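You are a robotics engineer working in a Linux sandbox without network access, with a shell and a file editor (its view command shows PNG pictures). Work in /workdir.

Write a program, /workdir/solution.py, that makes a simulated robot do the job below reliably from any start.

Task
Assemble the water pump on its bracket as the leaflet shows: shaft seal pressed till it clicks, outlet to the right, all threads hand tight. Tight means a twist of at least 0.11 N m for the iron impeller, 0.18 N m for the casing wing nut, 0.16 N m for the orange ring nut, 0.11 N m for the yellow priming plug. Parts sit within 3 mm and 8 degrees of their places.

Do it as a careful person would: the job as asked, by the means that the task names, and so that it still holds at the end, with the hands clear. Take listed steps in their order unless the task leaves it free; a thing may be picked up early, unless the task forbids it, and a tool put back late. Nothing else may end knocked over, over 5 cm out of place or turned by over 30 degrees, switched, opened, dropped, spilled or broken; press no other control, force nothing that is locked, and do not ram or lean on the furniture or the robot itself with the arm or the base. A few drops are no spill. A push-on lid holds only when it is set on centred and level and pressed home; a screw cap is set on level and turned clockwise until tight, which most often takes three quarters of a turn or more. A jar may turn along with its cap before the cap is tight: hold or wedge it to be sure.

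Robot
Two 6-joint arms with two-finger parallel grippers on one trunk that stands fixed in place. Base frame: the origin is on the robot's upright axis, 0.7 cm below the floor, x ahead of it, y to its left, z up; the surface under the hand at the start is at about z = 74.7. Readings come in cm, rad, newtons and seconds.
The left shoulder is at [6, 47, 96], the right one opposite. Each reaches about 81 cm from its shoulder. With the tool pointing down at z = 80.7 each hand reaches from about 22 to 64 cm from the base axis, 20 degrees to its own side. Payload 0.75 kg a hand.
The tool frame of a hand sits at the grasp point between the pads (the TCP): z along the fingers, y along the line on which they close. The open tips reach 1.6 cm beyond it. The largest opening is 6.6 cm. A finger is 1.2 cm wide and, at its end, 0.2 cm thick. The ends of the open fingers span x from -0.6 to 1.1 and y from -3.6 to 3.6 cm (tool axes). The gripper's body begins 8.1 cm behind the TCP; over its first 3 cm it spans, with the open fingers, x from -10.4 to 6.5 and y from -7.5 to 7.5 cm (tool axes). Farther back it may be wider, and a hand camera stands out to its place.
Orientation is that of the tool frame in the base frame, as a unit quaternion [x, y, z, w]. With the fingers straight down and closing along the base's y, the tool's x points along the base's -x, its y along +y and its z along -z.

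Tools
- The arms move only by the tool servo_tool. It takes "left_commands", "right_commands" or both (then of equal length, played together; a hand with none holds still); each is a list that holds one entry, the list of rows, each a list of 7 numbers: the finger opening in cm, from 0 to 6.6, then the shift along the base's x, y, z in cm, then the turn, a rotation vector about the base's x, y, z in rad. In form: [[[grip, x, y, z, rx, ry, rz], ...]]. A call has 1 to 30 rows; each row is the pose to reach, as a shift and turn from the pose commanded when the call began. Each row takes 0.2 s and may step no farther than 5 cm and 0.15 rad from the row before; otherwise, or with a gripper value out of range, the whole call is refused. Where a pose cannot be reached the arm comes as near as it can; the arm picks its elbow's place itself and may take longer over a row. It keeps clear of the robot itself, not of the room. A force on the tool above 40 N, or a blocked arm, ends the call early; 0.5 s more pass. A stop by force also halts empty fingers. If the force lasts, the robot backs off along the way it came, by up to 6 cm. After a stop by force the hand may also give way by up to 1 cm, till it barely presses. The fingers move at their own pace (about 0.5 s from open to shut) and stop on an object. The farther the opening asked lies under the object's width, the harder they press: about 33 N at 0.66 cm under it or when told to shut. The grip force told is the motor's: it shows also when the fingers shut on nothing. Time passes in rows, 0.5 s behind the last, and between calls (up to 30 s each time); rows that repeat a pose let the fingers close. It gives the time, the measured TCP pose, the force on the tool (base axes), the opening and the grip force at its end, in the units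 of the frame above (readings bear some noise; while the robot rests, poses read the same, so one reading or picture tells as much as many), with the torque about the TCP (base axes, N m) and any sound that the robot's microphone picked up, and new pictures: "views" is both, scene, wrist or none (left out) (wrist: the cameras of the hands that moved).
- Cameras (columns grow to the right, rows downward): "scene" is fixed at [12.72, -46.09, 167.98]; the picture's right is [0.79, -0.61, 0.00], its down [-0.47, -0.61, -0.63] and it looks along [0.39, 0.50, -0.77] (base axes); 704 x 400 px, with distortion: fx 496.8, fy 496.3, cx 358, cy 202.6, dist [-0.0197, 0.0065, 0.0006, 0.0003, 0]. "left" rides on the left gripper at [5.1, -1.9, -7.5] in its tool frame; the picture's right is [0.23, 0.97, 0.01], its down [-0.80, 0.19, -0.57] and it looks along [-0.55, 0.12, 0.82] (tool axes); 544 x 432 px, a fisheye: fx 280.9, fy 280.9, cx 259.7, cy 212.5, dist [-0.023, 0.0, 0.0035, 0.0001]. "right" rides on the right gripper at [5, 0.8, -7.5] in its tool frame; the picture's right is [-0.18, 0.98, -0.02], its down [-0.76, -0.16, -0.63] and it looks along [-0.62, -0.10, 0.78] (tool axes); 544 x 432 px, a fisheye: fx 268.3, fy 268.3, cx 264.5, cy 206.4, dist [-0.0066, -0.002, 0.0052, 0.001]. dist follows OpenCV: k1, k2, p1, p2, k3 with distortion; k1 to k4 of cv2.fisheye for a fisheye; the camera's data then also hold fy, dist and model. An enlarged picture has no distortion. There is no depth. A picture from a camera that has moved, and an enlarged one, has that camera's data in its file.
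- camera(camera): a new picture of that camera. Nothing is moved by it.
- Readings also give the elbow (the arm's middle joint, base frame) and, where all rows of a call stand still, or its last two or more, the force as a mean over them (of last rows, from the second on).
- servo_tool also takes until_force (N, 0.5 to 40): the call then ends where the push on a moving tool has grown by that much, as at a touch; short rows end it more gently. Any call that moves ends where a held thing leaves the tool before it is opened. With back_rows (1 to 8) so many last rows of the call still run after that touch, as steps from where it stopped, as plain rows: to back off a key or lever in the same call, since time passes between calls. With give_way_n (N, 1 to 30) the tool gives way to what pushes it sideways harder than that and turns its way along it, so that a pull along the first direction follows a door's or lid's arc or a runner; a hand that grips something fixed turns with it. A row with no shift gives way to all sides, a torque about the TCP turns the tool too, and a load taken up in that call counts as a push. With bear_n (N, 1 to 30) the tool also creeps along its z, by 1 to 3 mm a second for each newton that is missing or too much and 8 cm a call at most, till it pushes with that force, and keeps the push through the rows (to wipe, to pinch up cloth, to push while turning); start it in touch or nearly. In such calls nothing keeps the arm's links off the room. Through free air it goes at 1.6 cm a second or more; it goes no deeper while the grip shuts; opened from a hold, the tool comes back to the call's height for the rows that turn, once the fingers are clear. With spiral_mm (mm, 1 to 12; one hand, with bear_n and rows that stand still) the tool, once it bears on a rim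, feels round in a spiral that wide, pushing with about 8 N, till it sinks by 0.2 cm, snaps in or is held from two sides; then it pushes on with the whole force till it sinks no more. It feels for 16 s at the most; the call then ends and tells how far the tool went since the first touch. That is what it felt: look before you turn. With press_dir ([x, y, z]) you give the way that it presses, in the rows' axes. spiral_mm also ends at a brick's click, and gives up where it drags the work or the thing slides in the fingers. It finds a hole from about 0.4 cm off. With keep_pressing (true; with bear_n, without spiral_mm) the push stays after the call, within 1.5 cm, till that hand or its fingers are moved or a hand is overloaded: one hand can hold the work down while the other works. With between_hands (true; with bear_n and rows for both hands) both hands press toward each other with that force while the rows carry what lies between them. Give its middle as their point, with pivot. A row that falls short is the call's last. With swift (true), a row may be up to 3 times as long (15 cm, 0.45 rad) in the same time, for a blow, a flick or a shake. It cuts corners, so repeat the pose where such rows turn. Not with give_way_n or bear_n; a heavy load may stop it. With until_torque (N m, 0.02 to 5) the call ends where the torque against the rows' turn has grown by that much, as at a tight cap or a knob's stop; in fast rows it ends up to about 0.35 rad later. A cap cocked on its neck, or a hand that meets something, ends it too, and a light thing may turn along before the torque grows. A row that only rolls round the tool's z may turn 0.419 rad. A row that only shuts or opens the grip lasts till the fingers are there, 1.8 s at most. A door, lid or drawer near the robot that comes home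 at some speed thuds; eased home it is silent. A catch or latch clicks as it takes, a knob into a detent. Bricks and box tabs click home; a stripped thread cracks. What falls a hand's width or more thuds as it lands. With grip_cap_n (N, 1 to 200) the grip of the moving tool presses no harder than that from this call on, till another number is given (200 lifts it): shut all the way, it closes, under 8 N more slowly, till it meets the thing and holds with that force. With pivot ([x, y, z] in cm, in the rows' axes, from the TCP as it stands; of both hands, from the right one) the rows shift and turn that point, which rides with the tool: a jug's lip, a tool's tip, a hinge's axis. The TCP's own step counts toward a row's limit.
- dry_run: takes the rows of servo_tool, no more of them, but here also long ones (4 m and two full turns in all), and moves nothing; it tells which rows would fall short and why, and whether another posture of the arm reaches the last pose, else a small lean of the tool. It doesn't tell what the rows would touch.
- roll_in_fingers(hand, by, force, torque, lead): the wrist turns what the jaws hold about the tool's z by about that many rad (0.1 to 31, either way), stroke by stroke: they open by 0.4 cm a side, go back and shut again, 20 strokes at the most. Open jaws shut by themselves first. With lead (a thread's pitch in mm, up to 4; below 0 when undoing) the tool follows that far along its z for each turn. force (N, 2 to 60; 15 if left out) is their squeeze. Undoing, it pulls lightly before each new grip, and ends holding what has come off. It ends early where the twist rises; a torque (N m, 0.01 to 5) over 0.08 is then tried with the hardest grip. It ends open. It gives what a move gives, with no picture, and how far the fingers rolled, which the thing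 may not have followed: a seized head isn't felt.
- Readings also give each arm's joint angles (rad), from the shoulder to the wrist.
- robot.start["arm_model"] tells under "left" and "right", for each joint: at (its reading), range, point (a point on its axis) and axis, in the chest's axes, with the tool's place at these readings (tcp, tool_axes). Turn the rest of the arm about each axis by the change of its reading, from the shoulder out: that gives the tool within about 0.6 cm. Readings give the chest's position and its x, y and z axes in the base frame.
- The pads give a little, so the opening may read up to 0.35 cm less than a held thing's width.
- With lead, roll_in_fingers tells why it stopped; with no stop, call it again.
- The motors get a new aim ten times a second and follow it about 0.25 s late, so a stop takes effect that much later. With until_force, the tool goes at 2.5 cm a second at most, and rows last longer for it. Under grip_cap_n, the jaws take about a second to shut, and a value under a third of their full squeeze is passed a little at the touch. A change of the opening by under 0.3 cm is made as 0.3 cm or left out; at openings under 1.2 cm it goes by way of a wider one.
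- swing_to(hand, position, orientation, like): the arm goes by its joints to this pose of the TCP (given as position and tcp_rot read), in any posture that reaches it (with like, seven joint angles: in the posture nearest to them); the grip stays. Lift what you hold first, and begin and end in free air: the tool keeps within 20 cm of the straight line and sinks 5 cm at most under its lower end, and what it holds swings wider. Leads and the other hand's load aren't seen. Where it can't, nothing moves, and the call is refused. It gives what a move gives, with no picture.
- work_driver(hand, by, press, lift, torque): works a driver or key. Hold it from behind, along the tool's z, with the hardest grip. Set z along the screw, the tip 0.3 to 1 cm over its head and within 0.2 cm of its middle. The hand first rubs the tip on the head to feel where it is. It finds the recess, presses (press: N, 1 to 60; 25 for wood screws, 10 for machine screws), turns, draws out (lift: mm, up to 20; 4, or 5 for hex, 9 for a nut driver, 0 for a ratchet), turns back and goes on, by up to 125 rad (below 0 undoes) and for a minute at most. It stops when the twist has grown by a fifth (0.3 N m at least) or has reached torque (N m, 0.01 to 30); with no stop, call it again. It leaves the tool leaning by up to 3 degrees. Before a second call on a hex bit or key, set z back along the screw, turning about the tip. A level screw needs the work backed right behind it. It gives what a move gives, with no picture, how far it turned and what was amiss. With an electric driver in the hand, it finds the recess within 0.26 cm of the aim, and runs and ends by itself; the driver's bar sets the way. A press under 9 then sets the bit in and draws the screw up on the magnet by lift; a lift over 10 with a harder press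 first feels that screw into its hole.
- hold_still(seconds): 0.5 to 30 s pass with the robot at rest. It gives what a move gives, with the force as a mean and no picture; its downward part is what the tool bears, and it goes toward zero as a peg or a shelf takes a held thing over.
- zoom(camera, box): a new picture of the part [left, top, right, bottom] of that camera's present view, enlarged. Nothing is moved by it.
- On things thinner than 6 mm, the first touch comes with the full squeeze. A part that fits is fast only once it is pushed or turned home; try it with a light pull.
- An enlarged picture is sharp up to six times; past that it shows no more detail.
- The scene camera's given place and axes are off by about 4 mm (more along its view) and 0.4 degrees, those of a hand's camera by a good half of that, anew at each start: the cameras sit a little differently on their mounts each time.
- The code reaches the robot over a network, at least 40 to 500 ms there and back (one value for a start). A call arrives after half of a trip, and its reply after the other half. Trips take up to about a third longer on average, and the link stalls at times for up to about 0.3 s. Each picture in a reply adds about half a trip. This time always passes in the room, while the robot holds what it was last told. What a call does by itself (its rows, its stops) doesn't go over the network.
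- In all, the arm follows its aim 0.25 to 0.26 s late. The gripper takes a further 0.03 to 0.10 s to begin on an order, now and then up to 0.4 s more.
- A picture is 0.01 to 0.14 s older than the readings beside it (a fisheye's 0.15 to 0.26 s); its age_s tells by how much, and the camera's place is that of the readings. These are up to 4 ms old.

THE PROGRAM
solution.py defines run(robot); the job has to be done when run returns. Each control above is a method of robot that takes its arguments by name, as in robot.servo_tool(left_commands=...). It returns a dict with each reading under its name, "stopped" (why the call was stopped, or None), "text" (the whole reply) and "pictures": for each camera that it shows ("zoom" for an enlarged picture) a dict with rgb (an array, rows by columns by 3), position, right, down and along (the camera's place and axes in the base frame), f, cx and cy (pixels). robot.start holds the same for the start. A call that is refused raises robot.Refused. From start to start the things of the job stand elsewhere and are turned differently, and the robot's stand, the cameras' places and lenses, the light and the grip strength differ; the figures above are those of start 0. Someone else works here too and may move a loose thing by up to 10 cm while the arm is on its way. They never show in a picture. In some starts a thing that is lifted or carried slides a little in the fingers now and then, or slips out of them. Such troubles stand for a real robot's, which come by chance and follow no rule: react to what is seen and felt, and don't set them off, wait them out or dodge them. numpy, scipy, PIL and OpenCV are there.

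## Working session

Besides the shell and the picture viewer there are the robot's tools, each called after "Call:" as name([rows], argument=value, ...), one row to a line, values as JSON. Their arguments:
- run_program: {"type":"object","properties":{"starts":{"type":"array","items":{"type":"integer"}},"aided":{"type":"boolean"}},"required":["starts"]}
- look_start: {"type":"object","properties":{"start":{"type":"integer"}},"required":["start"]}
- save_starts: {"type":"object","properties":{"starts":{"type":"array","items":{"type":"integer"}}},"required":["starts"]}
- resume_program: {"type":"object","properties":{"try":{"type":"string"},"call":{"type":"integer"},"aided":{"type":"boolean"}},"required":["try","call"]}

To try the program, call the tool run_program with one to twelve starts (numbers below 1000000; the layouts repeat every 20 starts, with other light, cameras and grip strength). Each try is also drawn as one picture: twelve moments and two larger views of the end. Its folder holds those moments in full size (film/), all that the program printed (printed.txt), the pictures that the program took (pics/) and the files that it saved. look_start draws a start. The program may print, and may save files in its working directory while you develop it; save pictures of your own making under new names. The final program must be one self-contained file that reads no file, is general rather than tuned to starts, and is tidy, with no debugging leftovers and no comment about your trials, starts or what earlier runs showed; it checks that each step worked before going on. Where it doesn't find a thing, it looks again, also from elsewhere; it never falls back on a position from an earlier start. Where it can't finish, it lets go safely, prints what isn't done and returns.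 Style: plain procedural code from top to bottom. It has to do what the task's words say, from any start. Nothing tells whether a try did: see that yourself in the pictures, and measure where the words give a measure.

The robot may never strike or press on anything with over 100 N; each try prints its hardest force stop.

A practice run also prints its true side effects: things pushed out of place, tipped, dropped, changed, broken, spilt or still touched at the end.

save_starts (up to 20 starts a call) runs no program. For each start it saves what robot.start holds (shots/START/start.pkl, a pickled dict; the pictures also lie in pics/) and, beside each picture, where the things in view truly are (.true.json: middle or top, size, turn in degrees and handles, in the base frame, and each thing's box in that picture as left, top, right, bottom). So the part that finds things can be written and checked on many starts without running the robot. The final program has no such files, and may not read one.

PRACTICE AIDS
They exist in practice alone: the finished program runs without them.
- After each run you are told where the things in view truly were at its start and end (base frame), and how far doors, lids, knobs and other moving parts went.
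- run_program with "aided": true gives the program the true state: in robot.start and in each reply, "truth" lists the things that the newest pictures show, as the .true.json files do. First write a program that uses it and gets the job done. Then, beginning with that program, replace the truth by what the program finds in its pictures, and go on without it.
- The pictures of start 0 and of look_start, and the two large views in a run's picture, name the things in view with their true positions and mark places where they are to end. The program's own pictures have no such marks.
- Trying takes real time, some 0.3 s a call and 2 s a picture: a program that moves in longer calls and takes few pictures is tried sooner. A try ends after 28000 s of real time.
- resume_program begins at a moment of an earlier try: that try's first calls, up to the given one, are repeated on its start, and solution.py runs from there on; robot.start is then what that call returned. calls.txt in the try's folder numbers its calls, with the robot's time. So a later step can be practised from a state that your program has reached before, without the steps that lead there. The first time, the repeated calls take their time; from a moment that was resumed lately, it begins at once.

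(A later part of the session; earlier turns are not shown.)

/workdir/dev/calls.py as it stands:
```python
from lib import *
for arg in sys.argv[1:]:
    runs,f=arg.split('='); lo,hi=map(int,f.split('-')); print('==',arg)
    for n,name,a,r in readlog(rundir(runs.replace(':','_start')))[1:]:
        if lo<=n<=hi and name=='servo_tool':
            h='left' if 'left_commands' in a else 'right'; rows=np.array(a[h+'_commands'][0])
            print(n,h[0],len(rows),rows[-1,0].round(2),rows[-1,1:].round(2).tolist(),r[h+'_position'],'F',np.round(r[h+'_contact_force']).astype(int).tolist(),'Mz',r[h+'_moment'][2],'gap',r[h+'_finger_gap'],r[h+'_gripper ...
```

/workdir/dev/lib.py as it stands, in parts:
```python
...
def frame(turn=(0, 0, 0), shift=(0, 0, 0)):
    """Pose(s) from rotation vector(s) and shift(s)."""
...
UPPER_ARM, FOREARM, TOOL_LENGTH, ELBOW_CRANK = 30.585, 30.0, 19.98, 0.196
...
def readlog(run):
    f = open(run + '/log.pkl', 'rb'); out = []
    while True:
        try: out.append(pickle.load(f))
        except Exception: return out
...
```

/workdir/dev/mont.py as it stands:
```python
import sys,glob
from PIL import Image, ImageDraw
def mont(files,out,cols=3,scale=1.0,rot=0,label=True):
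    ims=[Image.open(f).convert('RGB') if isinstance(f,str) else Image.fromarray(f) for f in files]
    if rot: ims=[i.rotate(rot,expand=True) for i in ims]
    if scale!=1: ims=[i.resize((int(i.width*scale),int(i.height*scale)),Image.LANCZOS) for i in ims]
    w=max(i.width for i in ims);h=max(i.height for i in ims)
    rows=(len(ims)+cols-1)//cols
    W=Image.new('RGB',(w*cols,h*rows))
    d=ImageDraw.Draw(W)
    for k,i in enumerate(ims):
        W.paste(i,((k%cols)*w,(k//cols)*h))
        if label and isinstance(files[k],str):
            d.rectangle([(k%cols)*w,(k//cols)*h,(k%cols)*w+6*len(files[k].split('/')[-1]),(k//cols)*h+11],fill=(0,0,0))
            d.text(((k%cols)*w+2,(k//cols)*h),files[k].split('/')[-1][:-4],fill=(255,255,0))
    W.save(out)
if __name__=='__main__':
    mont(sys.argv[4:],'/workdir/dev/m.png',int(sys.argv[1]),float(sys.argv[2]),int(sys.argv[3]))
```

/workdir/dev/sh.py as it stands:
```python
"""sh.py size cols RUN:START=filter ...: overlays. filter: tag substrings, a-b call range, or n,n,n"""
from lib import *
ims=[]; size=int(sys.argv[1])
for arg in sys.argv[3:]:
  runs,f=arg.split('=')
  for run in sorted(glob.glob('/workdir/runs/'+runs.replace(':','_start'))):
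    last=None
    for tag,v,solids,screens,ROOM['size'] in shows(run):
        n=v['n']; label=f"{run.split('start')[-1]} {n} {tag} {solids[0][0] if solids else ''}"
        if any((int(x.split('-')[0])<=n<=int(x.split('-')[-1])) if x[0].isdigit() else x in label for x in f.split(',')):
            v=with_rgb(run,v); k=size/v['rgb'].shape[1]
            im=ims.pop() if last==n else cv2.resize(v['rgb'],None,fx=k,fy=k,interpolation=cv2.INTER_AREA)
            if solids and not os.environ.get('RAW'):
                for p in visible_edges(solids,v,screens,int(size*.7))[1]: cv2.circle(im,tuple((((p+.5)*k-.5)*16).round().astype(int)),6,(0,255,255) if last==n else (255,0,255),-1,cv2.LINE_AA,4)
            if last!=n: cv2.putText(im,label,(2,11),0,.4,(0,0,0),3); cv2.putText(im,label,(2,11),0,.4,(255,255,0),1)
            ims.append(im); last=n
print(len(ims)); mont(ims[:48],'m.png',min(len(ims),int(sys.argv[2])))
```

View /workdir/dev/m.png

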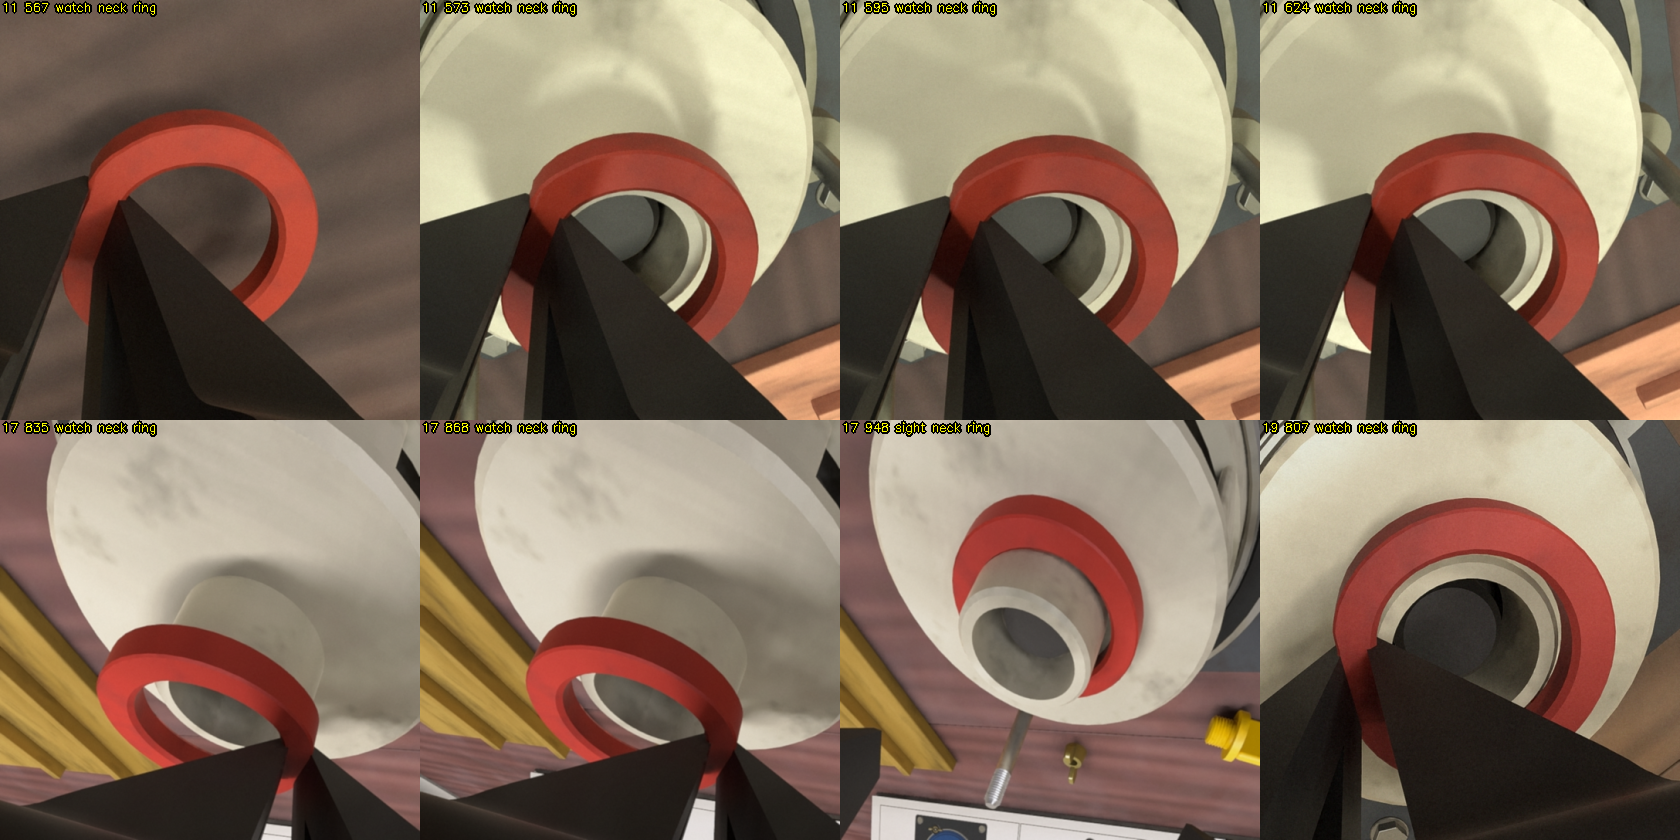

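```bash
cd /workdir/dev; ./lg '024:11' 'casing|watch' 0-260 170; ./lg '024:11' '.' 1803-1935 170 | head -40;  ./lg '024:16' 'casing' 0-260 170; ./lg '024:16' '.' 1815-2065 200 | head -70
```

```text
== 024_start11
148 inspect casing [57.77 25.38 .12] tilt .11 .06
231 watch [.5 -1.3 .4 .3 -1.1 .2] .10 -.03
233 watch [.1 .1 .1 0 0 .1] .05 sway [-.4 -1.3 -.2] off [-.2 .2 .2 -1.7 1. 38.3]
237 watch [0 .1 0 0 0 0 ] .04 sway [-.1 -1.2 .1] off [.1 .1 .3 -.3 .3 28.7]
260 watch [-.4 -.1 -.3 0 .1 0 ] .05 sway [0 -.6 -1.6] off [-.1 -.1 .1 -.2 -.6 3.4]
== 024_start11
1803 watch [-.2 -1.4 .1 -.4 0 .5] -.10 sway [-.2 0 .8] off [-1.8 -4.2 .5 .2 1.3 16.7]
1803 SETBACK the neck ring does not go on
1803 SETBACK SKIPPED neck ring
1821 inspect neck ring [30.12 1.43 -.03] tilt .84 -.02
1821 STATE plug carry
1823 sight plug [1.99 -.23 .46 -.61 .32 .26] .23
1832 sight plug [.55 -.03 .06 -.12 .19 .18] .20
1840 at grip [-.22 0 .99] 1.70
1841 gap .38 .51 32.50
1841 way out [.46 .2 0 ]
1844 watch [-2.3 -7.6 -.5 1.6 -.2 .2] .19 .03
1857 inspect plug [30.36 14.83 .96] tilt 89.89 .24
1857 STATE casing mount
1857 plan casing .00 ('left', True, ([11., 11.]), (4.1)) .46 
1859 sight casing [.11 0 .02 -.33 1.59 -.09] .06
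1866 sight casing [-.02 .12 -.01 -.17 .06 -.35] .07
1881 at grip [.69 -.38 1.81] 3.40
1882 gap 4.10 4.07 32.50
1884 watch [.1 -.3 0 -.6 .5 .1] .04 .02
1886 watch [-.1 .1 0 .1 .1 0 ] .02 sway [0 .1 -.1] off [-.1 .4 .2 2.3 0 75.2]
1889 watch [.1 0 0 0 0 0 ] .03 sway [.3 .2 -.1] off [-.1 .1 -.3 -1. -.8 61.6]
1897 aligned [1.1 -.1 -1. ]
1928 down [-1. .2 -1.9] [-15.3, 11.5, 9.4] ([47.0, 8.3, 81.7], 151.0, 0)
1929 watch [.4 .5 .3 .7 -.3 -.3] .04 sway [.2 -.1 .1] off [0 -.1 0 1. .3 -.3]
1932 SEATED casing [-.1 0 0 .7 .3 .3] ([47.0, 8.3, 81.7], 151.0, 0)
1932 STATE wing nut 1 mount
1932 plan wing nut 1 .00 ('left', True, ([., 0]), (1.2)) .09 
1934 sight wing nut 1 [-.16 .43 .05 1.45 .08 -.61] .17
== 024_start16
147 inspect casing [59.89 5.28 .02] tilt .18 .13
== 024_start16
1815 SEATED neck ring [-2.2 -1. 0 .8 -.1 -1. ] ([53.4, -10.6, 81.7], None, None)
1815 STATE valve carry
1817 sight valve [.02 -.09 0 -.54 -.34 -1.31] .10
1823 sight valve [-.17 .11 0 -.23 -.05 1.2 ] .11
1830 at grip [.64 .01 1.09] 4.80
1831 gap 1.39 1.56 33.50
1831 way out [.27 -.42 0 ]
1834 watch [-.2 -.1 .1 -.1 0 .2] .10 -.08
1847 inspect valve [38.1 -1.47 -.08] tilt .12 .14
1847 STATE casing mount
1847 plan casing .00 ('left', False, ([34., 34.]), (4.0)) 7.90 
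1850 sight casing [-.07 -.05 .04 .01 .65 0 ] .09
1858 sight casing [.58 .38 -.3 -2.42 1.77 -.32] .07
1870 at grip [.54 -.1 2.88] 2.40
1871 gap 3.98 3.96 32.90
1873 watch [-.3 -.1 -.1 -2.1 -.3 .4] .07 .02
1887 inspect casing [42.77 14.98 .14] tilt .16 .12
1887 STATE casing mount
1887 plan casing .00 ('right', True, ([46., 46.]), (4.0)) 3.47 
1890 sight casing [.27 .14 -.12 .63 -.62 -1.67] .11
1898 sight casing [-.43 .05 0 -.86 -1.77 -.88] .11
1908 at grip [.25 1.27 .93] 2.20
1909 gap 3.98 3.96 33.50
1911 watch [0 -1.9 0 -3. -.3 1.5] .07 .05
1912 !! (right hand): F 40 N 
1912 SETBACK the right arm has not got to its goal: (right hand): F 40 N 
1913 !! (right hand): F 40 N 
1919 inspect casing [42.38 13.76 .13] tilt .13 .13
1919 STATE casing mount
1919 plan casing .00 ('right', True, ([40., 40]), (4.0)) 2.65 
1922 sight casing [.27 -.16 -.25 .4 -.3 -2.39] .15
1926 sight casing [.12 .09 .15 .16 .82 1.27] .13
1942 at grip [-.45 -.7 .27] 1.70
1943 gap 3.98 3.96 33.20
1945 watch [.1 -1.3 .1 .1 -.2 .1] .12 .07
1946 !! (right hand): F 40 N 
1946 SETBACK the right arm has not got to its goal: (right hand): F 40 N 
1947 !! (right hand): F 40 N 
1953 inspect casing [42.01 13.02 .83] tilt 1.11 -.22
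1956 inspect casing [42.16 12.89 .1 ] tilt .14 .10
1956 STATE casing mount
1956 plan casing .00 ('right', True, ([40., 40]), (4.0)) 2.07 
1959 sight casing [-.03 .07 -.04 1.59 -.24 -2.46] .13
1963 sight casing [.03 -.01 .08 -.12 .15 1.14] .11
1973 at grip [1.53 1.75 2.35] 2.50
1974 gap 3.98 3.96 33.10
1975 !! (right hand): F 40 N 
1975 SETBACK the casing does not come up
1981 inspect casing [41.97 12.8 .13] tilt .14 .12
1981 STATE casing mount
1981 plan casing .00 ('right', True, ([40., 40]), (4.0)) 2.02 
1984 sight casing [.21 -.13 -.28 .81 -.52 -1.69] .13
1994 sight casing [-.12 .14 .18 -.18 -.39 -.02] .12
2008 at grip [-.06 .23 .45] 3.50
2009 gap 3.98 3.96 32.70
2011 watch [.2 -.6 .2 -.6 -.5 0 ] .11 .06
2012 !! (right hand): F 40 N 
2012 SETBACK the right arm has not got to its goal: (right hand): F 40 N 
2037 inspect casing [42.57 15.28 .15] tilt .17 .12
2037 STATE casing mount
2037 plan casing .00 ('right', True, ([46., 46.]), (4.0)) 3.59 
2040 sight casing [.28 .08 -.07 1.06 -.5 -1.96] .13
2046 sight casing [-.1 .04 -.07 -.84 -.53 .21] .11
2055 at grip [.4 -.39 .27] 4.10
2056 gap 3.98 3.96 32.80
2058 watch [-.3 -2.2 -.1 -1.7 .4 1.2] .10 .03
2059 !! (right hand): F 40 N 
2059 SETBACK the right arm has not got to its goal: (right hand): F 40 N 
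2060 !! (right hand): F 40 N 
```

```bash
cd /workdir/dev; python3 sh.py 420 4 024:11=148,1859,1884,1932; python3 calls.py 024:16=1909-1913 | cut -c1-400; python3 calls.py 024:16=1974-1975 | cut -c1-400;  python3 calls.py 024:19=1034-1036 | cut -c1-400; python3 calls.py 024:3=807-810 | cut -c1-400
```

```text
4
== 024:16=1909-1913
1909 r 2 0.0 [0.0, 0.0, 0.0, 0.0, 0.0, 0.0] [42.48, 14.55, 81.06] F [6, 10, 3] Mz -0.04 gap 3.98 33.5
1910 r 7 0.0 [0.59, 0.51, 5.54, 0.05, -0.03, -0.01] [42.38, 14.12, 81.09] F [12, 18, -19] Mz 0.0 gap 3.98 33.1
1912 r 22 0.0 [10.6, -25.84, 7.07, -0.06, 0.02, 0.55] [42.32, 13.94, 81.32] F [4, 7, 0] Mz -0.02 gap 3.98 32.5
1913 r 12 0.0 [0.12, 0.41, 10.16, 0.04, -0.03, 0.0] [42.12, 13.42, 81.18] F [1, 2, 0] Mz 0.03 gap 3.98 32.4
== 024:16=1974-1975
1974 r 2 0.0 [0.0, 0.0, 0.0, 0.0, 0.0, 0.0] [42.01, 12.7, 81.06] F [-11, -19, 2] Mz -0.03 gap 3.98 33.1
1975 r 7 0.0 [0.39, 0.23, 5.31, 0.04, -0.02, 0.0] [41.86, 12.52, 81.58] F [3, 4, 0] Mz 0.01 gap 3.98 33.1
== 024:19=1034-1036
1034 l 2 0.0 [0.0, 0.0, 0.0, 0.0, 0.0, 0.0] [60.48, 7.96, 80.36] F [0, 1, 3] Mz -0.25 gap 4.02 33.0
1035 l 7 0.0 [0.61, 0.13, 4.81, -0.02, -0.03, 0.0] [60.67, 7.85, 83.3] F [1, -1, 0] Mz 0.05 gap 0.0 25.6
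1036 l 2 1.0 [0.0, 0.0, 0.0, 0.0, 0.0, 0.0] [60.67, 7.85, 83.3] F [1, 0, 0] Mz 0.05 gap 1.0 0.1
== 024:3=807-810
807 r 2 0.0 [0.0, 0.0, 0.0, 0.0, 0.0, 0.0] [62.34, -7.92, 80.71] F [-14, -11, 3] Mz 0.06 gap 3.86 33.1
808 r 7 0.0 [0.44, 0.47, 5.14, 0.03, -0.04, -0.0] [62.11, -8.06, 82.12] F [3, 4, -11] Mz -0.01 gap 3.86 32.9
810 r 22 0.0 [-11.09, -11.57, 5.76, -0.05, 0.07, 1.42] [61.98, -8.2, 85.62] F [8, 5, 0] Mz -0.01 gap 3.86 33.3
```

View /workdir/dev/m.png

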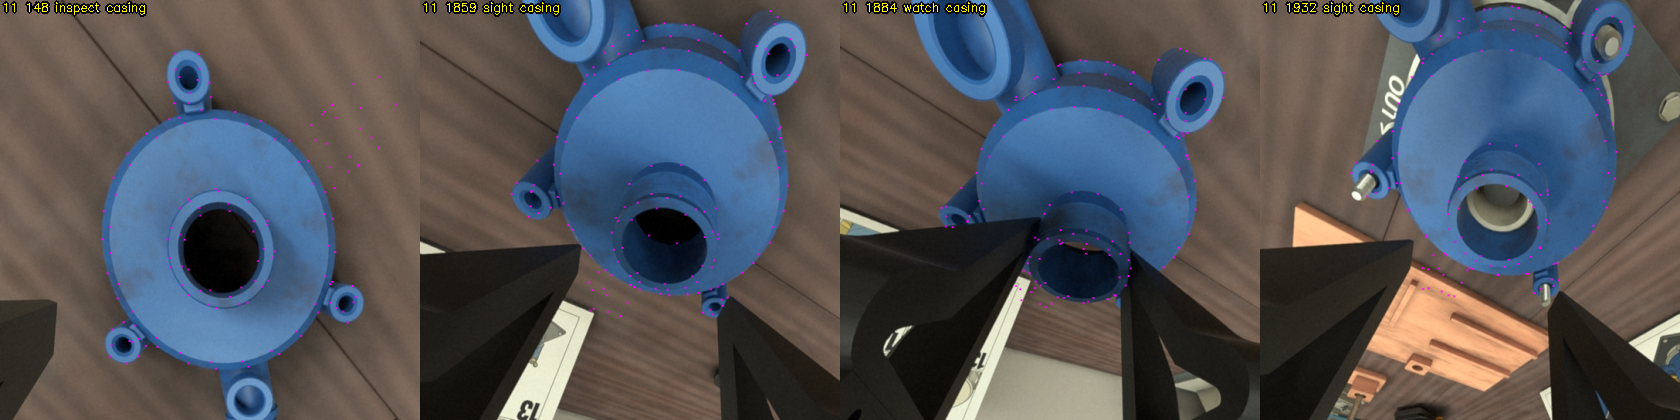

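```bash
cd /workdir/dev; cat offline.py | head -50; cat > t_lift.py <<'E'
from lib import *
rows=[]; free=[]
for run in sorted(glob.glob('/workdir/runs/0[12]*_start*')):
    if not os.path.exists(run+'/log.pkl'): continue
    try: start,L=readlog(run)
    except Exception as e: continue
    prev=None
    for n,name,a,r in L:
        if name=='servo_tool':
            h='left' if 'left_commands' in a else 'right'
            c=np.array(a[h+'_commands'][0]); 
            if prev is not None and c[:,3].max()>3:
                P=frame(Rotation.from_quat(prev[h+'_tcp_rot']).as_rotvec(),prev[h+'_position'])
                sh=np.add(start['chest position'],start['arm_model'][h]['point'][1])
                w=P[:3,3]-TOOL_LENGTH*P[:3,2]-sh
                g=prev[h+'_finger_gap']
                rec=(run[-11:],n,h[0],len(c),round(norm((P[:3,3]-sh)[:2]),1),round(norm(w),1),round(w[2],1),round(c[-1,3],1),round(r[h+'_position'][2]-P[2,3],1),round(norm(r[h+'_contact_force'])),r['stopped'] and r['stopped'][:20])
                if 3.8<g<4.2 and prev[h+'_gripper_force']>20: rows.append(rec)
                elif len(c)<9: free.append(rec)
        if 'left_position' in r: prev=r
for x in sorted(rows,key=lambda x:x[5]):
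    if x[5]>50: print(*x)
F=np.array([x[4:10] for x in free],float)
for lo in np.arange(44,60,1):
    s=F[(F[:,1]>=lo)&(F[:,1]<lo+1)]
    if len(s): print(lo,len(s),np.percentile(s[:,5],[50,90,100]))
E
python3 t_lift.py
```

```text
import glob, json
sys.path.insert(0, '/workdir/dev')
from mont import mont
def unpack(v): return dict(v, rgb=cv2.imdecode(v['jpg'], 1))
def readlog(run):
    f = open(run + '/log.pkl', 'rb'); out = []
    while True:
        try: out.append(pickle.load(f))
        except Exception: return out
class Fake:
    def __init__(s, start): s.start = start
def truth_of(k):
    d = {}
    for c in ('scene', 'left', 'right'):
        for t in json.load(open(f'/workdir/shots/{k%20}/pics/000_{c}.true.json'))['things']: d[(t['name'], tuple(t['centre']))] = t
    return list(d.values())
def load_survey(k, n='010'):
    run=f'/workdir/runs/{n}_start{k}'; L=readlog(run); begin(Fake(L[0])); V=[unpack(v) for v in pickle.load(open(run+'/views.pkl','rb'))][:24]
    A,X,P,z=pickle.load(open(run+'/cal.pkl','rb')); [ARM[h].update(A[h]) for h in HANDS]; ROOM.update(bench=z,size=1.0,spots=X); BODY.clear()
    for v,(p,g,c) in zip(V,P): v.update(pose=p,grippers=g,clear=c)
    return V
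STARTS=[0,101,102,103,106,108,111,113,115,116,118,119]
def plot(series, size=(480,360), title=''):
    im=np.full((size[1],size[0],3),255,np.uint8); P=np.vstack([np.c_[x,y] for x,y in series]); lo,hi=P.min(0),P.max(0)+1e-9
    for n,(x,y) in enumerate(series):
        p=((np.c_[x,y]-lo)/(hi-lo)*[size[0]-20,-(size[1]-40)]+[10,size[1]-15]).astype(np.int32); c=[(0,0,200),(200,0,0),(0,150,0),(0,0,0)][n%4]
        cv2.polylines(im,[p],False,c,1,cv2.LINE_AA)
        for q in p: cv2.circle(im,tuple(map(int,q)),2,c,-1)
    cv2.putText(im,f'{title} x {lo[0]:.2f}..{hi[0]:.2f} y {lo[1]:.2f}..{hi[1]:.2f}',(5,14),0,.45,(0,0,0),1,cv2.LINE_AA); return im
def rundir(r): return sorted(glob.glob(f'/workdir/runs/{r}'))[-1]
def loadall(p):
    f = open(p, 'rb'); out = []
    while True:
        try: out.append(pickle.load(f))
        except Exception: return out
@cache
def picmap(run):
    ns = [x[0] for x in readlog(run)[1:] if x[3]['pictures']]
    files = sorted(glob.glob(run + '/pics/*.png'), key=lambda p: int(p.split('/')[-1].split('_')[0]))
    return dict(zip(ns, files[-len(ns):]))
def with_rgb(run, v):
    return dict(v, rgb=cv2.imread(picmap(run)[v['n']])[..., ::-1].copy())
def shows(run): return loadall(run + '/shows.pkl')
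def load_state(run, n=None):
    S = sorted(glob.glob(run + '/state_*.pkl'), key=lambda p: int(p.split('_')[-1][:-4]))
    restore(Fake(pickle.load(open(run + '/log.pkl', 'rb'))), S[0] if n is None else f'{run}/state_{n}.pkl')
def tune(kind, make, x0, items, steps=(0.08, 0.04, 0.02), spread=(.02, .02, .02, .1, .1, .02)):
    """items: (view, pose, screens, size). coordinate search on the shape's numbers"""
    def score(x):Traceback (most recent call last):
  File "/workdir/dev/t_lift.py", line 25, in <module>
    s=F[(F[:,1]>=lo)&(F[:,1]<lo+1)]
         ~^^^^^
IndexError: too many indices for array: array is 1-dimensional, but 2 were indexed
```

```bash
cd /workdir/dev; sed -i 's/start,L=readlog(run)/start,*L=readlog(run)/' t_lift.py; python3 t_lift.py
```

```text
/018_start0 495 l 7 56.5 50.2 3.5 4.8 2.3 11 None
/018_start0 497 l 19 56.2 50.3 5.9 6.0 8.5 2 None
024_start18 1102 l 16 60.8 50.6 0.6 6.1 8.4 4 None
/018_start1 821 l 5 59.3 53.0 7.6 3.1 0.6 22 None
024_start11 1883 l 7 56.2 53.3 4.7 4.7 1.8 12 None
/018_start1 1034 l 5 59.2 53.5 7.5 3.3 0.4 16 None
/018_start4 431 l 7 64.1 53.6 -0.4 4.8 1.7 12 None
024_start11 1885 l 21 56.0 53.6 6.6 7.0 9.5 2 None
/018_start4 433 l 18 64.1 53.7 1.4 6.3 9.0 2 None
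/018_start1 789 l 5 59.2 54.6 11.4 3.1 0.9 9 None
024_start13 2777 l 19 67.5 54.7 -2.0 6.9 9.1 5 None
024_start13 2775 l 6 67.6 54.8 -3.8 4.6 1.7 23 None
024_start19 1035 l 7 67.0 54.9 -2.3 4.8 2.9 1 stopped in row 7 (le
/018_start1 992 l 6 58.6 55.1 2.6 4.5 2.0 11 None
024_start19 1059 l 18 66.9 55.1 -0.1 5.7 7.9 1 None
024_start17 978 l 30 61.3 55.2 -0.7 7.9 9.8 2 None
024_start19 1057 l 6 67.1 55.2 -2.1 4.6 2.0 23 None
024_start17 976 l 6 61.4 55.3 -2.9 4.5 2.0 24 None
/018_start1 994 l 22 58.8 55.5 4.6 6.8 9.4 0 None
/024_start6 1795 l 7 66.6 55.6 -1.3 5.3 1.6 12 None
/024_start8 1124 l 7 66.7 55.7 1.2 5.1 1.6 13 None
/024_start6 1797 l 18 66.7 55.8 0.4 6.3 9.5 3 None
/024_start8 1126 l 19 66.6 55.8 2.9 6.4 9.8 3 None
/018_start2 513 l 7 68.7 55.9 -1.5 5.4 1.7 11 None
/018_start2 515 l 17 68.8 56.0 0.2 5.9 9.2 4 None
024_start15 1572 l 7 60.3 56.1 2.6 5.1 2.0 14 None
/018_start4 499 l 6 68.4 56.2 7.5 3.9 0.9 16 None
024_start15 1574 l 22 60.1 56.2 4.7 6.7 9.3 3 None
/024_start3 865 r 7 67.0 56.2 1.2 5.1 1.5 16 None
/024_start3 867 r 26 67.1 56.5 2.8 5.8 9.5 3 None
024_start16 1872 l 7 67.7 56.6 1.4 5.1 2.0 18 None
024_start13 2534 l 6 71.6 56.7 -2.9 4.3 0.0 2 stopped in row 6 (le
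024_start13 2593 l 7 69.7 56.8 -1.1 5.6 -0.0 2 stopped in row 7 (le
024_start16 2012 r 21 69.4 56.8 2.4 5.9 3.4 6 stopped in row 6 (ri
024_start16 1874 l 18 67.7 56.9 3.5 -3.8 -0.1 3 None
024_start16 2010 r 7 69.7 56.9 0.6 5.0 1.6 19 None
/018_start4 475 l 6 68.5 57.0 8.7 4.0 0.5 12 None
024_start16 1975 r 7 69.7 57.1 0.5 5.3 0.5 5 stopped in row 7 (ri
024_start16 2095 r 22 70.4 57.1 -0.4 7.1 0.1 5 stopped in row 3 (ri
024_start16 2126 r 7 69.7 57.1 0.4 5.3 1.4 12 None
/018_start2 583 l 6 71.2 57.2 2.0 4.6 0.9 12 None
/018_start4 457 l 5 68.5 57.2 8.8 3.4 0.3 13 None
/020_start5 987 r 16 65.6 57.2 3.0 5.6 8.9 3 None
024_start16 2093 r 7 70.8 57.2 -0.7 5.8 0.0 37 None
024_start16 2096 r 12 70.3 57.2 -0.1 10.1 0.2 7 stopped in row 10 (r
024_start16 2128 r 21 69.4 57.2 2.0 6.1 2.1 6 stopped in row 5 (ri
/018_start2 557 l 6 71.3 57.3 2.2 3.9 0.1 28 None
/020_start5 985 r 7 65.8 57.3 1.2 5.0 1.8 14 None
024_start16 2208 r 7 71.5 57.3 -0.8 5.6 0.0 36 None
024_start16 2210 r 22 71.1 57.3 -0.3 7.1 0.1 4 stopped in row 3 (ri
024_start16 1910 r 7 71.6 57.4 -0.8 5.5 0.0 29 None
024_start16 2211 r 12 71.0 57.4 -0.0 10.1 -0.0 8 stopped in row 10 (r
024_start13 3108 l 14 75.0 57.5 -2.1 12.3 0.1 7 stopped in row 11 (l
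024_start16 1912 r 22 71.1 57.5 -0.3 7.1 0.2 8 stopped in row 3 (ri
024_start13 2625 l 7 69.4 57.6 0.4 5.7 0.0 39 None
024_start13 2627 l 21 69.0 57.6 0.7 -3.1 0.1 8 stopped in row 3 (le
024_start16 2013 r 12 68.9 57.6 6.5 10.0 6.8 10 None
024_start16 2057 r 8 72.0 57.6 -0.9 5.9 -0.0 31 None
024_start16 2266 r 7 70.3 57.6 0.4 5.3 0.1 32 None
024_start16 2268 r 22 69.8 57.6 0.9 7.0 0.9 8 stopped in row 4 (ri
024_start13 2461 l 7 72.5 57.7 -2.3 5.3 0.0 7 stopped in row 7 (le
024_start13 2492 l 7 72.1 57.7 -2.3 5.5 0.0 11 stopped in row 7 (le
024_start13 2628 l 12 68.6 57.7 1.2 10.0 1.7 6 stopped in row 11 (l
024_start13 3018 l 9 74.9 57.7 -1.4 6.8 0.1 27 None
024_start16 1913 r 12 70.9 57.7 0.3 10.2 -0.1 2 stopped in row 9 (ri
024_start16 2236 r 7 70.5 57.7 0.5 5.6 0.1 5 stopped in row 7 (ri
/024_start3 808 r 7 68.6 57.7 1.4 5.1 1.4 12 None
/024_start3 810 r 22 68.3 57.7 3.0 5.8 3.5 9 stopped in row 5 (ri
024_start13 3050 l 9 74.9 57.8 -1.2 6.9 0.2 32 None
024_start16 2059 r 22 71.6 57.8 -0.5 7.0 0.2 8 stopped in row 3 (ri
024_start13 2368 l 6 73.7 57.9 -3.9 4.6 0.0 12 stopped in row 6 (le
024_start13 2986 l 9 75.0 57.9 -1.1 6.7 0.0 21 stopped in row 9 (le
024_start13 3082 l 9 75.0 57.9 -1.4 7.4 0.0 34 None
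024_start16 2129 r 12 69.2 57.9 4.7 10.1 6.5 11 None
024_start16 2184 r 7 72.0 57.9 -0.8 5.7 0.0 5 stopped in row 7 (ri
024_start16 1944 r 7 70.8 58.0 0.6 5.2 0.3 33 None
024_start16 2060 r 12 71.4 58.0 0.2 10.2 0.1 8 stopped in row 9 (ri
024_start16 2269 r 12 69.6 58.0 2.3 10.1 0.9 5 stopped in row 10 (r
024_start13 2562 l 8 71.5 58.1 -1.0 5.7 0.1 26 None
024_start13 2564 l 24 71.0 58.1 -0.3 -3.4 -0.1 11 stopped in row 3 (le
024_start16 1946 r 21 70.3 58.1 1.4 6.9 0.4 8 stopped in row 4 (ri
024_start13 2565 l 12 70.6 58.2 -0.1 10.2 0.8 4 stopped in row 10 (l
024_start13 2942 l 9 75.0 58.3 -0.5 6.8 0.2 36 None
024_start13 2962 l 8 75.0 58.3 -0.5 6.4 0.0 9 stopped in row 8 (le
024_start16 1947 r 12 70.0 58.3 2.2 10.1 0.9 8 stopped in row 10 (r
024_start13 2393 l 7 73.2 58.4 -2.4 5.5 0.0 11 stopped in row 7 (le
024_start13 2327 l 7 74.0 58.5 -4.0 5.3 0.0 13 stopped in row 7 (le
024_start13 2839 l 8 74.9 58.6 0.1 6.4 0.0 8 stopped in row 8 (le
024_start13 2867 l 8 75.0 58.6 0.1 6.6 0.2 26 None
024_start13 2895 l 9 75.0 58.7 0.2 6.9 0.1 2 stopped in row 9 (le
/024_start3 811 r 12 68.1 58.7 7.0 10.0 7.2 10 None
024_start13 2811 l 7 75.0 58.8 0.4 5.3 0.0 6 stopped in row 7 (le
024_start13 2915 l 8 75.1 58.8 0.2 6.5 0.0 8 stopped in row 8 (le
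44 29 [ 9.  12.4 15. ]
45 43 [ 8. 14. 15.]
46 35 [ 8. 15. 16.]
47 31 [ 8. 11. 12.]
48 50 [ 8.  15.1 17. ]
49 51 [ 8. 16. 16.]
50 64 [ 8.  15.7 18. ]
51 75 [ 8. 16. 19.]
52 111 [ 8. 16. 20.]
53 124 [ 8. 18. 21.]
54 470 [20. 23. 28.]
55 199 [ 9. 21. 24.]
56 165 [10.  20.6 34. ]
57 90 [ 8.  19.1 25. ]
58 213 [ 8. 15. 29.]
59 316 [19. 21. 31.]
```

```bash
cd /workdir/dev; ./lg '024:13' '.' 443-915 170 | head -70; ./lg '024:8' '.' 475-640 170 | head -40
```

```text
== 024_start13
443 SEATED impeller [.5 -.1 0 -.4 0 .5] ([55.4, -10.1, 79.2], -180.0, 0)
443 STATE gasket mount
443 plan gasket .00 ('right', True, ([12., 11.]), (.6)) 1.96 
445 sight gasket [.56 -.18 .01 -.05 -.18 -.6 ] .15
454 sight gasket [-.06 -.02 0 -.05 -.39 .75] .12
462 at grip [.61 .35 -.69] 11.50
463 gap .61 .60 33.60
468 gasket 8.50 [-.31 1.79 2.35] ([55.8, -10.3, 84.2], -51.0, 13)
474 !! (right hand): the held thing left the tool
474 gasket 3.20 [-.18 .94 -10.34] ([56.2, -10.2, 78.9], -50.0, 25)
474 SETBACK the gasket has slipped out
479 inspect gasket [55.09 -9.53 6.79] tilt 7.61 -.21
482 inspect gasket [55.6 -9.45 7.14] tilt 6.42 -.20
482 STATE gasket find_again
604 inspect gasket [56.05 -9.45 5.57] tilt 23.90 .12
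604 STATE gasket mount
604 plan gasket .00 ('right', True, ([12., 11.]), (.6)) 2.29 
606 sight gasket [.17 -.3 .11 -.67 -.74 -1.29] .08
612 sight gasket [-.15 .53 -.12 -.08 .54 .53] .08
624 at grip [1.82 .87 2.13] 1.90
625 gap .65 .60 33.30
627 !! (right hand): F 40 N 
627 SETBACK the right arm has not got to its goal: (right hand): F 40 N 
632 inspect gasket [53.9 -8.64 13.44] tilt 29.85 -.42
635 inspect gasket [54.23 -7.82 12.98] tilt 19.12 -.36
635 STATE gasket find_again
757 inspect gasket [55.48 -8.11 5.11] tilt 20.27 .08
757 STATE gasket mount
757 plan gasket .00 ('right', True, ([15., 6.]), (.6)) 2.66 
759 sight gasket [-.37 .81 .29 0 -.31 -1.46] .10
765 sight gasket [.02 -.32 -.11 -.31 -.14 .5 ] .08
782 at grip [-.26 -.34 .88] 2.90
783 gap .61 .60 33.50
785 !! (right hand): F 40 N 
785 SETBACK the right arm has not got to its goal: (right hand): F 40 N 
790 inspect gasket [56.49 -8.92 11.29] tilt 17.56 -.43
793 inspect gasket [55.68 -9.02 11.54] tilt 7.67 -.39
793 STATE gasket find_again
912 SETBACK the gasket is not to be seen
912 SETBACK SKIPPED gasket
912 STATE diffuser mount
912 plan diffuser .00 ('left', False, ([6., 6.]), (3.1)) 4.04 
914 sight diffuser [-.6 -.18 0 .44 -1.08 -2.08] .10
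== 024_start8
475 SEATED impeller [-.3 -.3 0 -.1 .5 .3] ([52.4, -.6, 80.3], 41.0, 0)
475 STATE gasket mount
475 plan gasket .00 ('right', True, ([27., 29.]), (.6)) 3.58 
478 sight gasket [.77 .81 -.03 .9 .5 -.7 ] .10
483 sight gasket [-.12 -.24 .01 -1.11 -.46 .18] .06
499 at grip [-.44 1.84 -.77] 9.00
500 gap .58 .60 33.20
503 !! (right hand): the held thing left the tool
503 gasket 8.50 [-1.22 1.36 -12.39] ([52.7, -.5, 78.1], -131.0, 3)
503 SETBACK the gasket has slipped out
508 inspect gasket [52.97 -.15 13.24] tilt 3.29 -.43
511 inspect gasket [52.59 .85 13.36] tilt 4.00 -.45
511 STATE gasket find_again
633 inspect gasket [53.26 .34 3.67] tilt 3.47 .10
633 STATE gasket mount
636 SEATED gasket [-.9 3.4 0 2.7 1. 2.8] ([52.7, -.5, 78.1], -131.0, 3)
```

```bash
cd /workdir/dev; python3 sh.py 400 4 024:13=479,604,612,632,757,765,790,793;  python3 calls.py 024:13=463-474 | cut -c1-200;  python3 calls.py 024:13=624-629 | cut -c1-200; python3 calls.py 024:8=500-503 | cut -c1-200; ./lg '024:*' 'gasket [0-9]' | cut -c1-90 | head -70
```

```text
8
== 024:13=463-474
463 r 2 0.0 [0.0, 0.0, 0.0, 0.0, 0.0, 0.0] [60.45, -25.75, 76.72] F [5, 2, 7] Mz -0.06 gap 0.61 33.6
464 r 7 0.0 [0.86, 0.01, 5.05, 0.02, -0.04, -0.01] [60.45, -25.62, 79.16] F [2, 1, -8] Mz 0.03 gap 0.61 33.8
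465 r 16 0.0 [-9.95, 17.42, 6.3, -0.04, 0.05, 0.69] [51.36, -8.05, 87.85] F [2, 1, 4] Mz 0.05 gap 0.61 33.5
466 r 1 0.0 [0.1, -0.12, -0.5, -0.0, 0.0, -0.0] [51.36, -8.04, 87.37] F [2, 1, 4] Mz -0.01 gap 0.61 33.3
467 r 1 0.0 [0.1, -0.13, -0.5, -0.0, 0.0, -0.0] [51.4, -8.16, 86.9] F [2, 1, 4] Mz 0.01 gap 0.61 33.2
468 r 1 0.0 [0.03, 0.01, -0.32, 0.0, 0.0, -0.0] [51.45, -8.3, 86.34] F [-9, -7, 2] Mz 0.0 gap 0.61 32.6
469 r 1 0.0 [0.1, 0.12, -0.7, 0.0, -0.0, 0.0] [51.45, -8.3, 85.43] F [-12, -10, 1] Mz 0.03 gap 0.61 33.3
470 r 1 0.0 [0.11, 0.12, -0.7, 0.0, -0.0, 0.0] [51.73, -8.04, 85.11] F [0, 0, 4] Mz 0.05 gap 0.61 32.5
471 r 1 0.0 [-0.18, -0.13, -0.7, -0.01, 0.01, 0.0] [51.61, -8.14, 84.42] F [-2, -2, 3] Mz 0.0 gap 0.61 32.6
472 r 1 0.0 [-0.06, -0.03, -0.7, -0.0, 0.0, -0.0] [51.42, -8.29, 83.68] F [3, 3, 4] Mz -0.03 gap 0.61 33.0
473 r 1 0.0 [0.11, 0.12, -0.7, 0.0, -0.0, -0.0] [51.56, -8.19, 83.01] F [0, 1, 4] Mz 0.07 gap 0.61 32.9
474 r 1 0.0 [-0.03, 0.03, -0.7, 0.0, 0.0, 0.0] [51.54, -8.25, 82.31] F [-6, -7, -2] Mz 0.02 gap 0.0 24.6
== 024:13=624-629
624 r 1 1.6 [-0.0, -0.11, -0.2, -0.0, 0.0, -0.0] [53.91, -14.54, 79.99] F [-12, -9, 2] Mz 0.09 gap 1.6 0.0
625 r 2 0.0 [0.0, 0.0, 0.0, 0.0, 0.0, 0.0] [54.1, -14.43, 80.19] F [-11, -8, 3] Mz -0.07 gap 0.65 33.3
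626 r 7 0.0 [0.55, 0.4, 4.82, 0.03, -0.03, -0.01] [53.83, -14.34, 82.19] F [1, 2, -9] Mz 0.13 gap 0.65 33.2
627 r 24 0.0 [-3.49, 6.15, 3.13, 0.46, 0.19, -1.64] [53.02, -12.9, 88.23] F [1, 2, 2] Mz -0.03 gap 0.0 26.1
628 r 2 0.5 [0.0, 0.0, 0.0, 0.0, 0.0, 0.0] [52.9, -12.92, 87.64] F [6, 6, 3] Mz -0.04 gap 0.61 0.0
629 r 8 0.5 [0.04, 0.17, 6.13, 0.03, -0.03, -0.0] [52.96, -12.8, 92.02] F [3, 2, -5] Mz 0.09 gap 0.61 0.1
== 024:8=500-503
500 r 2 0.0 [0.0, 0.0, 0.0, 0.0, 0.0, 0.0] [63.68, -23.73, 77.58] F [-3, -2, 6] Mz 0.08 gap 0.58 33.2
501 r 8 0.0 [1.48, -0.52, 5.61, 0.02, -0.05, -0.02] [63.98, -23.65, 80.26] F [2, 1, -7] Mz -0.09 gap 0.58 33.2
502 r 16 0.0 [-9.65, 17.67, 6.31, -0.03, -0.0, -0.39] [55.09, -5.89, 89.14] F [2, 2, 4] Mz -0.04 gap 0.0 0.0
503 r 1 0.0 [-0.19, 0.22, -0.5, 0.0, 0.0, -0.0] [55.08, -5.88, 89.01] F [-6, -6, -1] Mz 0.06 gap 0.0 25.2
== 024_start11
430 plan gasket .00 ('right', True, ([34., 34.]), (.6)) 4.41 
449 gasket 8.50 [.99 .05 1.86] ([48.3, 7.1, 85.1], -123.0, 21)
457 gasket 3.20 [.25 .85 .72] ([48.3, 7.2, 80.0], -123.0, 19)
462 gasket 2.20 [.38 -.52 -.11] ([48.1, 7.6, 79.5], -121.0, 14)
466 gasket 1.40 [.16 .39 1.54] ([48.3, 7.4, 79.0], -120.0, 7)
470 gasket .90 [.35 .24 1.01] ([48.3, 7.3, 78.8], -119.0, 3)
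== 024_start13
443 plan gasket .00 ('right', True, ([12., 11.]), (.6)) 1.96 
468 gasket 8.50 [-.31 1.79 2.35] ([55.8, -10.3, 84.2], -51.0, 13)
474 gasket 3.20 [-.18 .94 -10.34] ([56.2, -10.2, 78.9], -50.0, 25)
604 plan gasket .00 ('right', True, ([12., 11.]), (.6)) 2.29 
757 plan gasket .00 ('right', True, ([15., 6.]), (.6)) 2.66 
== 024_start15
662 plan gasket .00 ('right', True, ([40., 40]), (.6)) 5.29 
683 gasket 8.50 [-.16 .18 -.13] ([54.5, 4.3, 85.6], -45.0, 13)
691 gasket 3.20 [1.37 1.2 4.02] ([54.2, 4.4, 79.9], -44.0, 13)
698 gasket 2.20 [.76 1.01 1.25] ([54.2, 4.5, 79.2], -45.0, 13)
703 gasket 1.40 [.21 .73 1.33] ([54.3, 4.3, 78.6], -44.0, 10)
705 gasket .90 [1.19 .37 2.56] ([54.3, 4.3, 78.3], -45.0, 5)
== 024_start16
775 plan gasket .00 ('right', True, ([., 0]), (.6)) 1.48 
803 gasket 8.50 [.43 -.57 1.26] ([53.4, -11.3, 85.7], 1.0, 24)
811 gasket 3.20 [-.16 .53 -.36] ([53.5, -11.2, 80.7], 2.0, 22)
815 gasket 2.20 [1.44 -.28 -.4 ] ([53.3, -10.8, 79.9], 4.0, 15)
819 gasket 1.40 [.54 1.27 1.41] ([53.3, -11.1, 79.3], 5.0, 6)
824 gasket .90 [-.28 -2.17 .09] ([53.5, -10.9, 79.0], 4.0, 7)
== 024_start17
701 plan gasket .00 ('right', True, ([17., 17.]), (.6)) 2.75 
724 gasket 8.50 [.63 .25 .27] ([52.5, -2.8, 86.2], -134.0, 4)
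732 gasket 3.20 [.95 1.07 2.47] ([52.6, -2.9, 80.6], -134.0, 4)
738 gasket 2.20 [.69 -.53 1.76] ([52.7, -3.0, 79.6], -134.0, 4)
740 gasket 1.40 [-1.24 2.24 .41] ([52.6, -3.1, 79.0], -134.0, 4)
745 gasket .90 [.38 -.27 -.12] ([52.4, -2.8, 78.5], -134.0, 4)
== 024_start18
441 plan gasket .00 ('right', True, ([4., 6.]), (.6)) 1.46 
461 gasket 8.50 [1.12 -.77 3.07] ([49.4, -8.2, 84.3], -81.0, 23)
469 gasket 3.20 [.1 -.65 .14] ([49.6, -8.2, 79.2], -81.0, 22)
474 gasket 2.20 [.65 -.52 .5 ] ([49.8, -8.0, 78.5], -82.0, 17)
479 gasket 1.40 [-.79 1.6 1.05] ([49.8, -8.4, 77.8], -84.0, 10)
481 gasket .90 [-1.02 .61 .46] ([49.8, -8.3, 77.5], -84.0, 8)
== 024_start19
626 plan gasket .00 ('right', True, ([1., 0]), (.6)) 1.42 
643 gasket 8.50 [.12 .04 .03] ([49.1, -11.4, 84.1], -137.0, 25)
651 gasket 3.20 [.89 -.43 .91] ([48.9, -11.1, 78.9], -136.0, 21)
656 gasket 2.20 [.05 .02 .27] ([49.0, -10.9, 78.1], -135.0, 16)
659 gasket 1.40 [-.11 1.5 -.11] ([49.0, -11.2, 77.7], -133.0, 8)
663 gasket .90 [.78 -.37 .81] ([48.9, -11.1, 77.3], -133.0, 6)
== 024_start3
527 plan gasket .00 ('right', True, ([6., 6.]), (.6)) 1.50 
556 gasket 8.50 [-.03 1.23 2.33] ([51.6, -19.2, 85.4], -54.0, 12)
564 gasket 3.20 [1.04 -.42 .14] ([51.5, -19.2, 80.3], -54.0, 12)
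569 gasket 2.20 [-.01 .37 .95] ([51.8, -19.4, 79.6], -54.0, 4)
573 gasket 1.40 [-.59 -1.36 .05] ([51.7, -18.9, 78.8], -54.0, 9)
575 gasket .90 [1.3 1.11 .88] ([51.5, -19.1, 78.4], -54.0, 6)
== 024_start6
627 plan gasket .00 ('right', True, ([., 0]), (.6)) 1.47 
651 gasket 8.50 [.8 .29 -.11] ([50.0, -6.7, 83.9], .0, 25)
659 gasket 3.20 [.64 .95 .6 ] ([50.1, -6.5, 78.6], .0, 22)
664 gasket 2.20 [1.01 .69 1.92] ([50.2, -6.3, 77.7], 2.0, 15)
667 gasket 1.40 [1.01 .61 -.09] ([50.0, -6.4, 77.3], 3.0, 11)
670 gasket .90 [.72 -.04 2.08] ([50.0, -6.4, 76.9], 4.0, 6)
== 024_start8
475 plan gasket .00 ('right', True, ([27., 29.]), (.6)) 3.58 
503 gasket 8.50 [-1.22 1.36 -12.39] ([52.7, -.5, 78.1], -131.0, 3)
```

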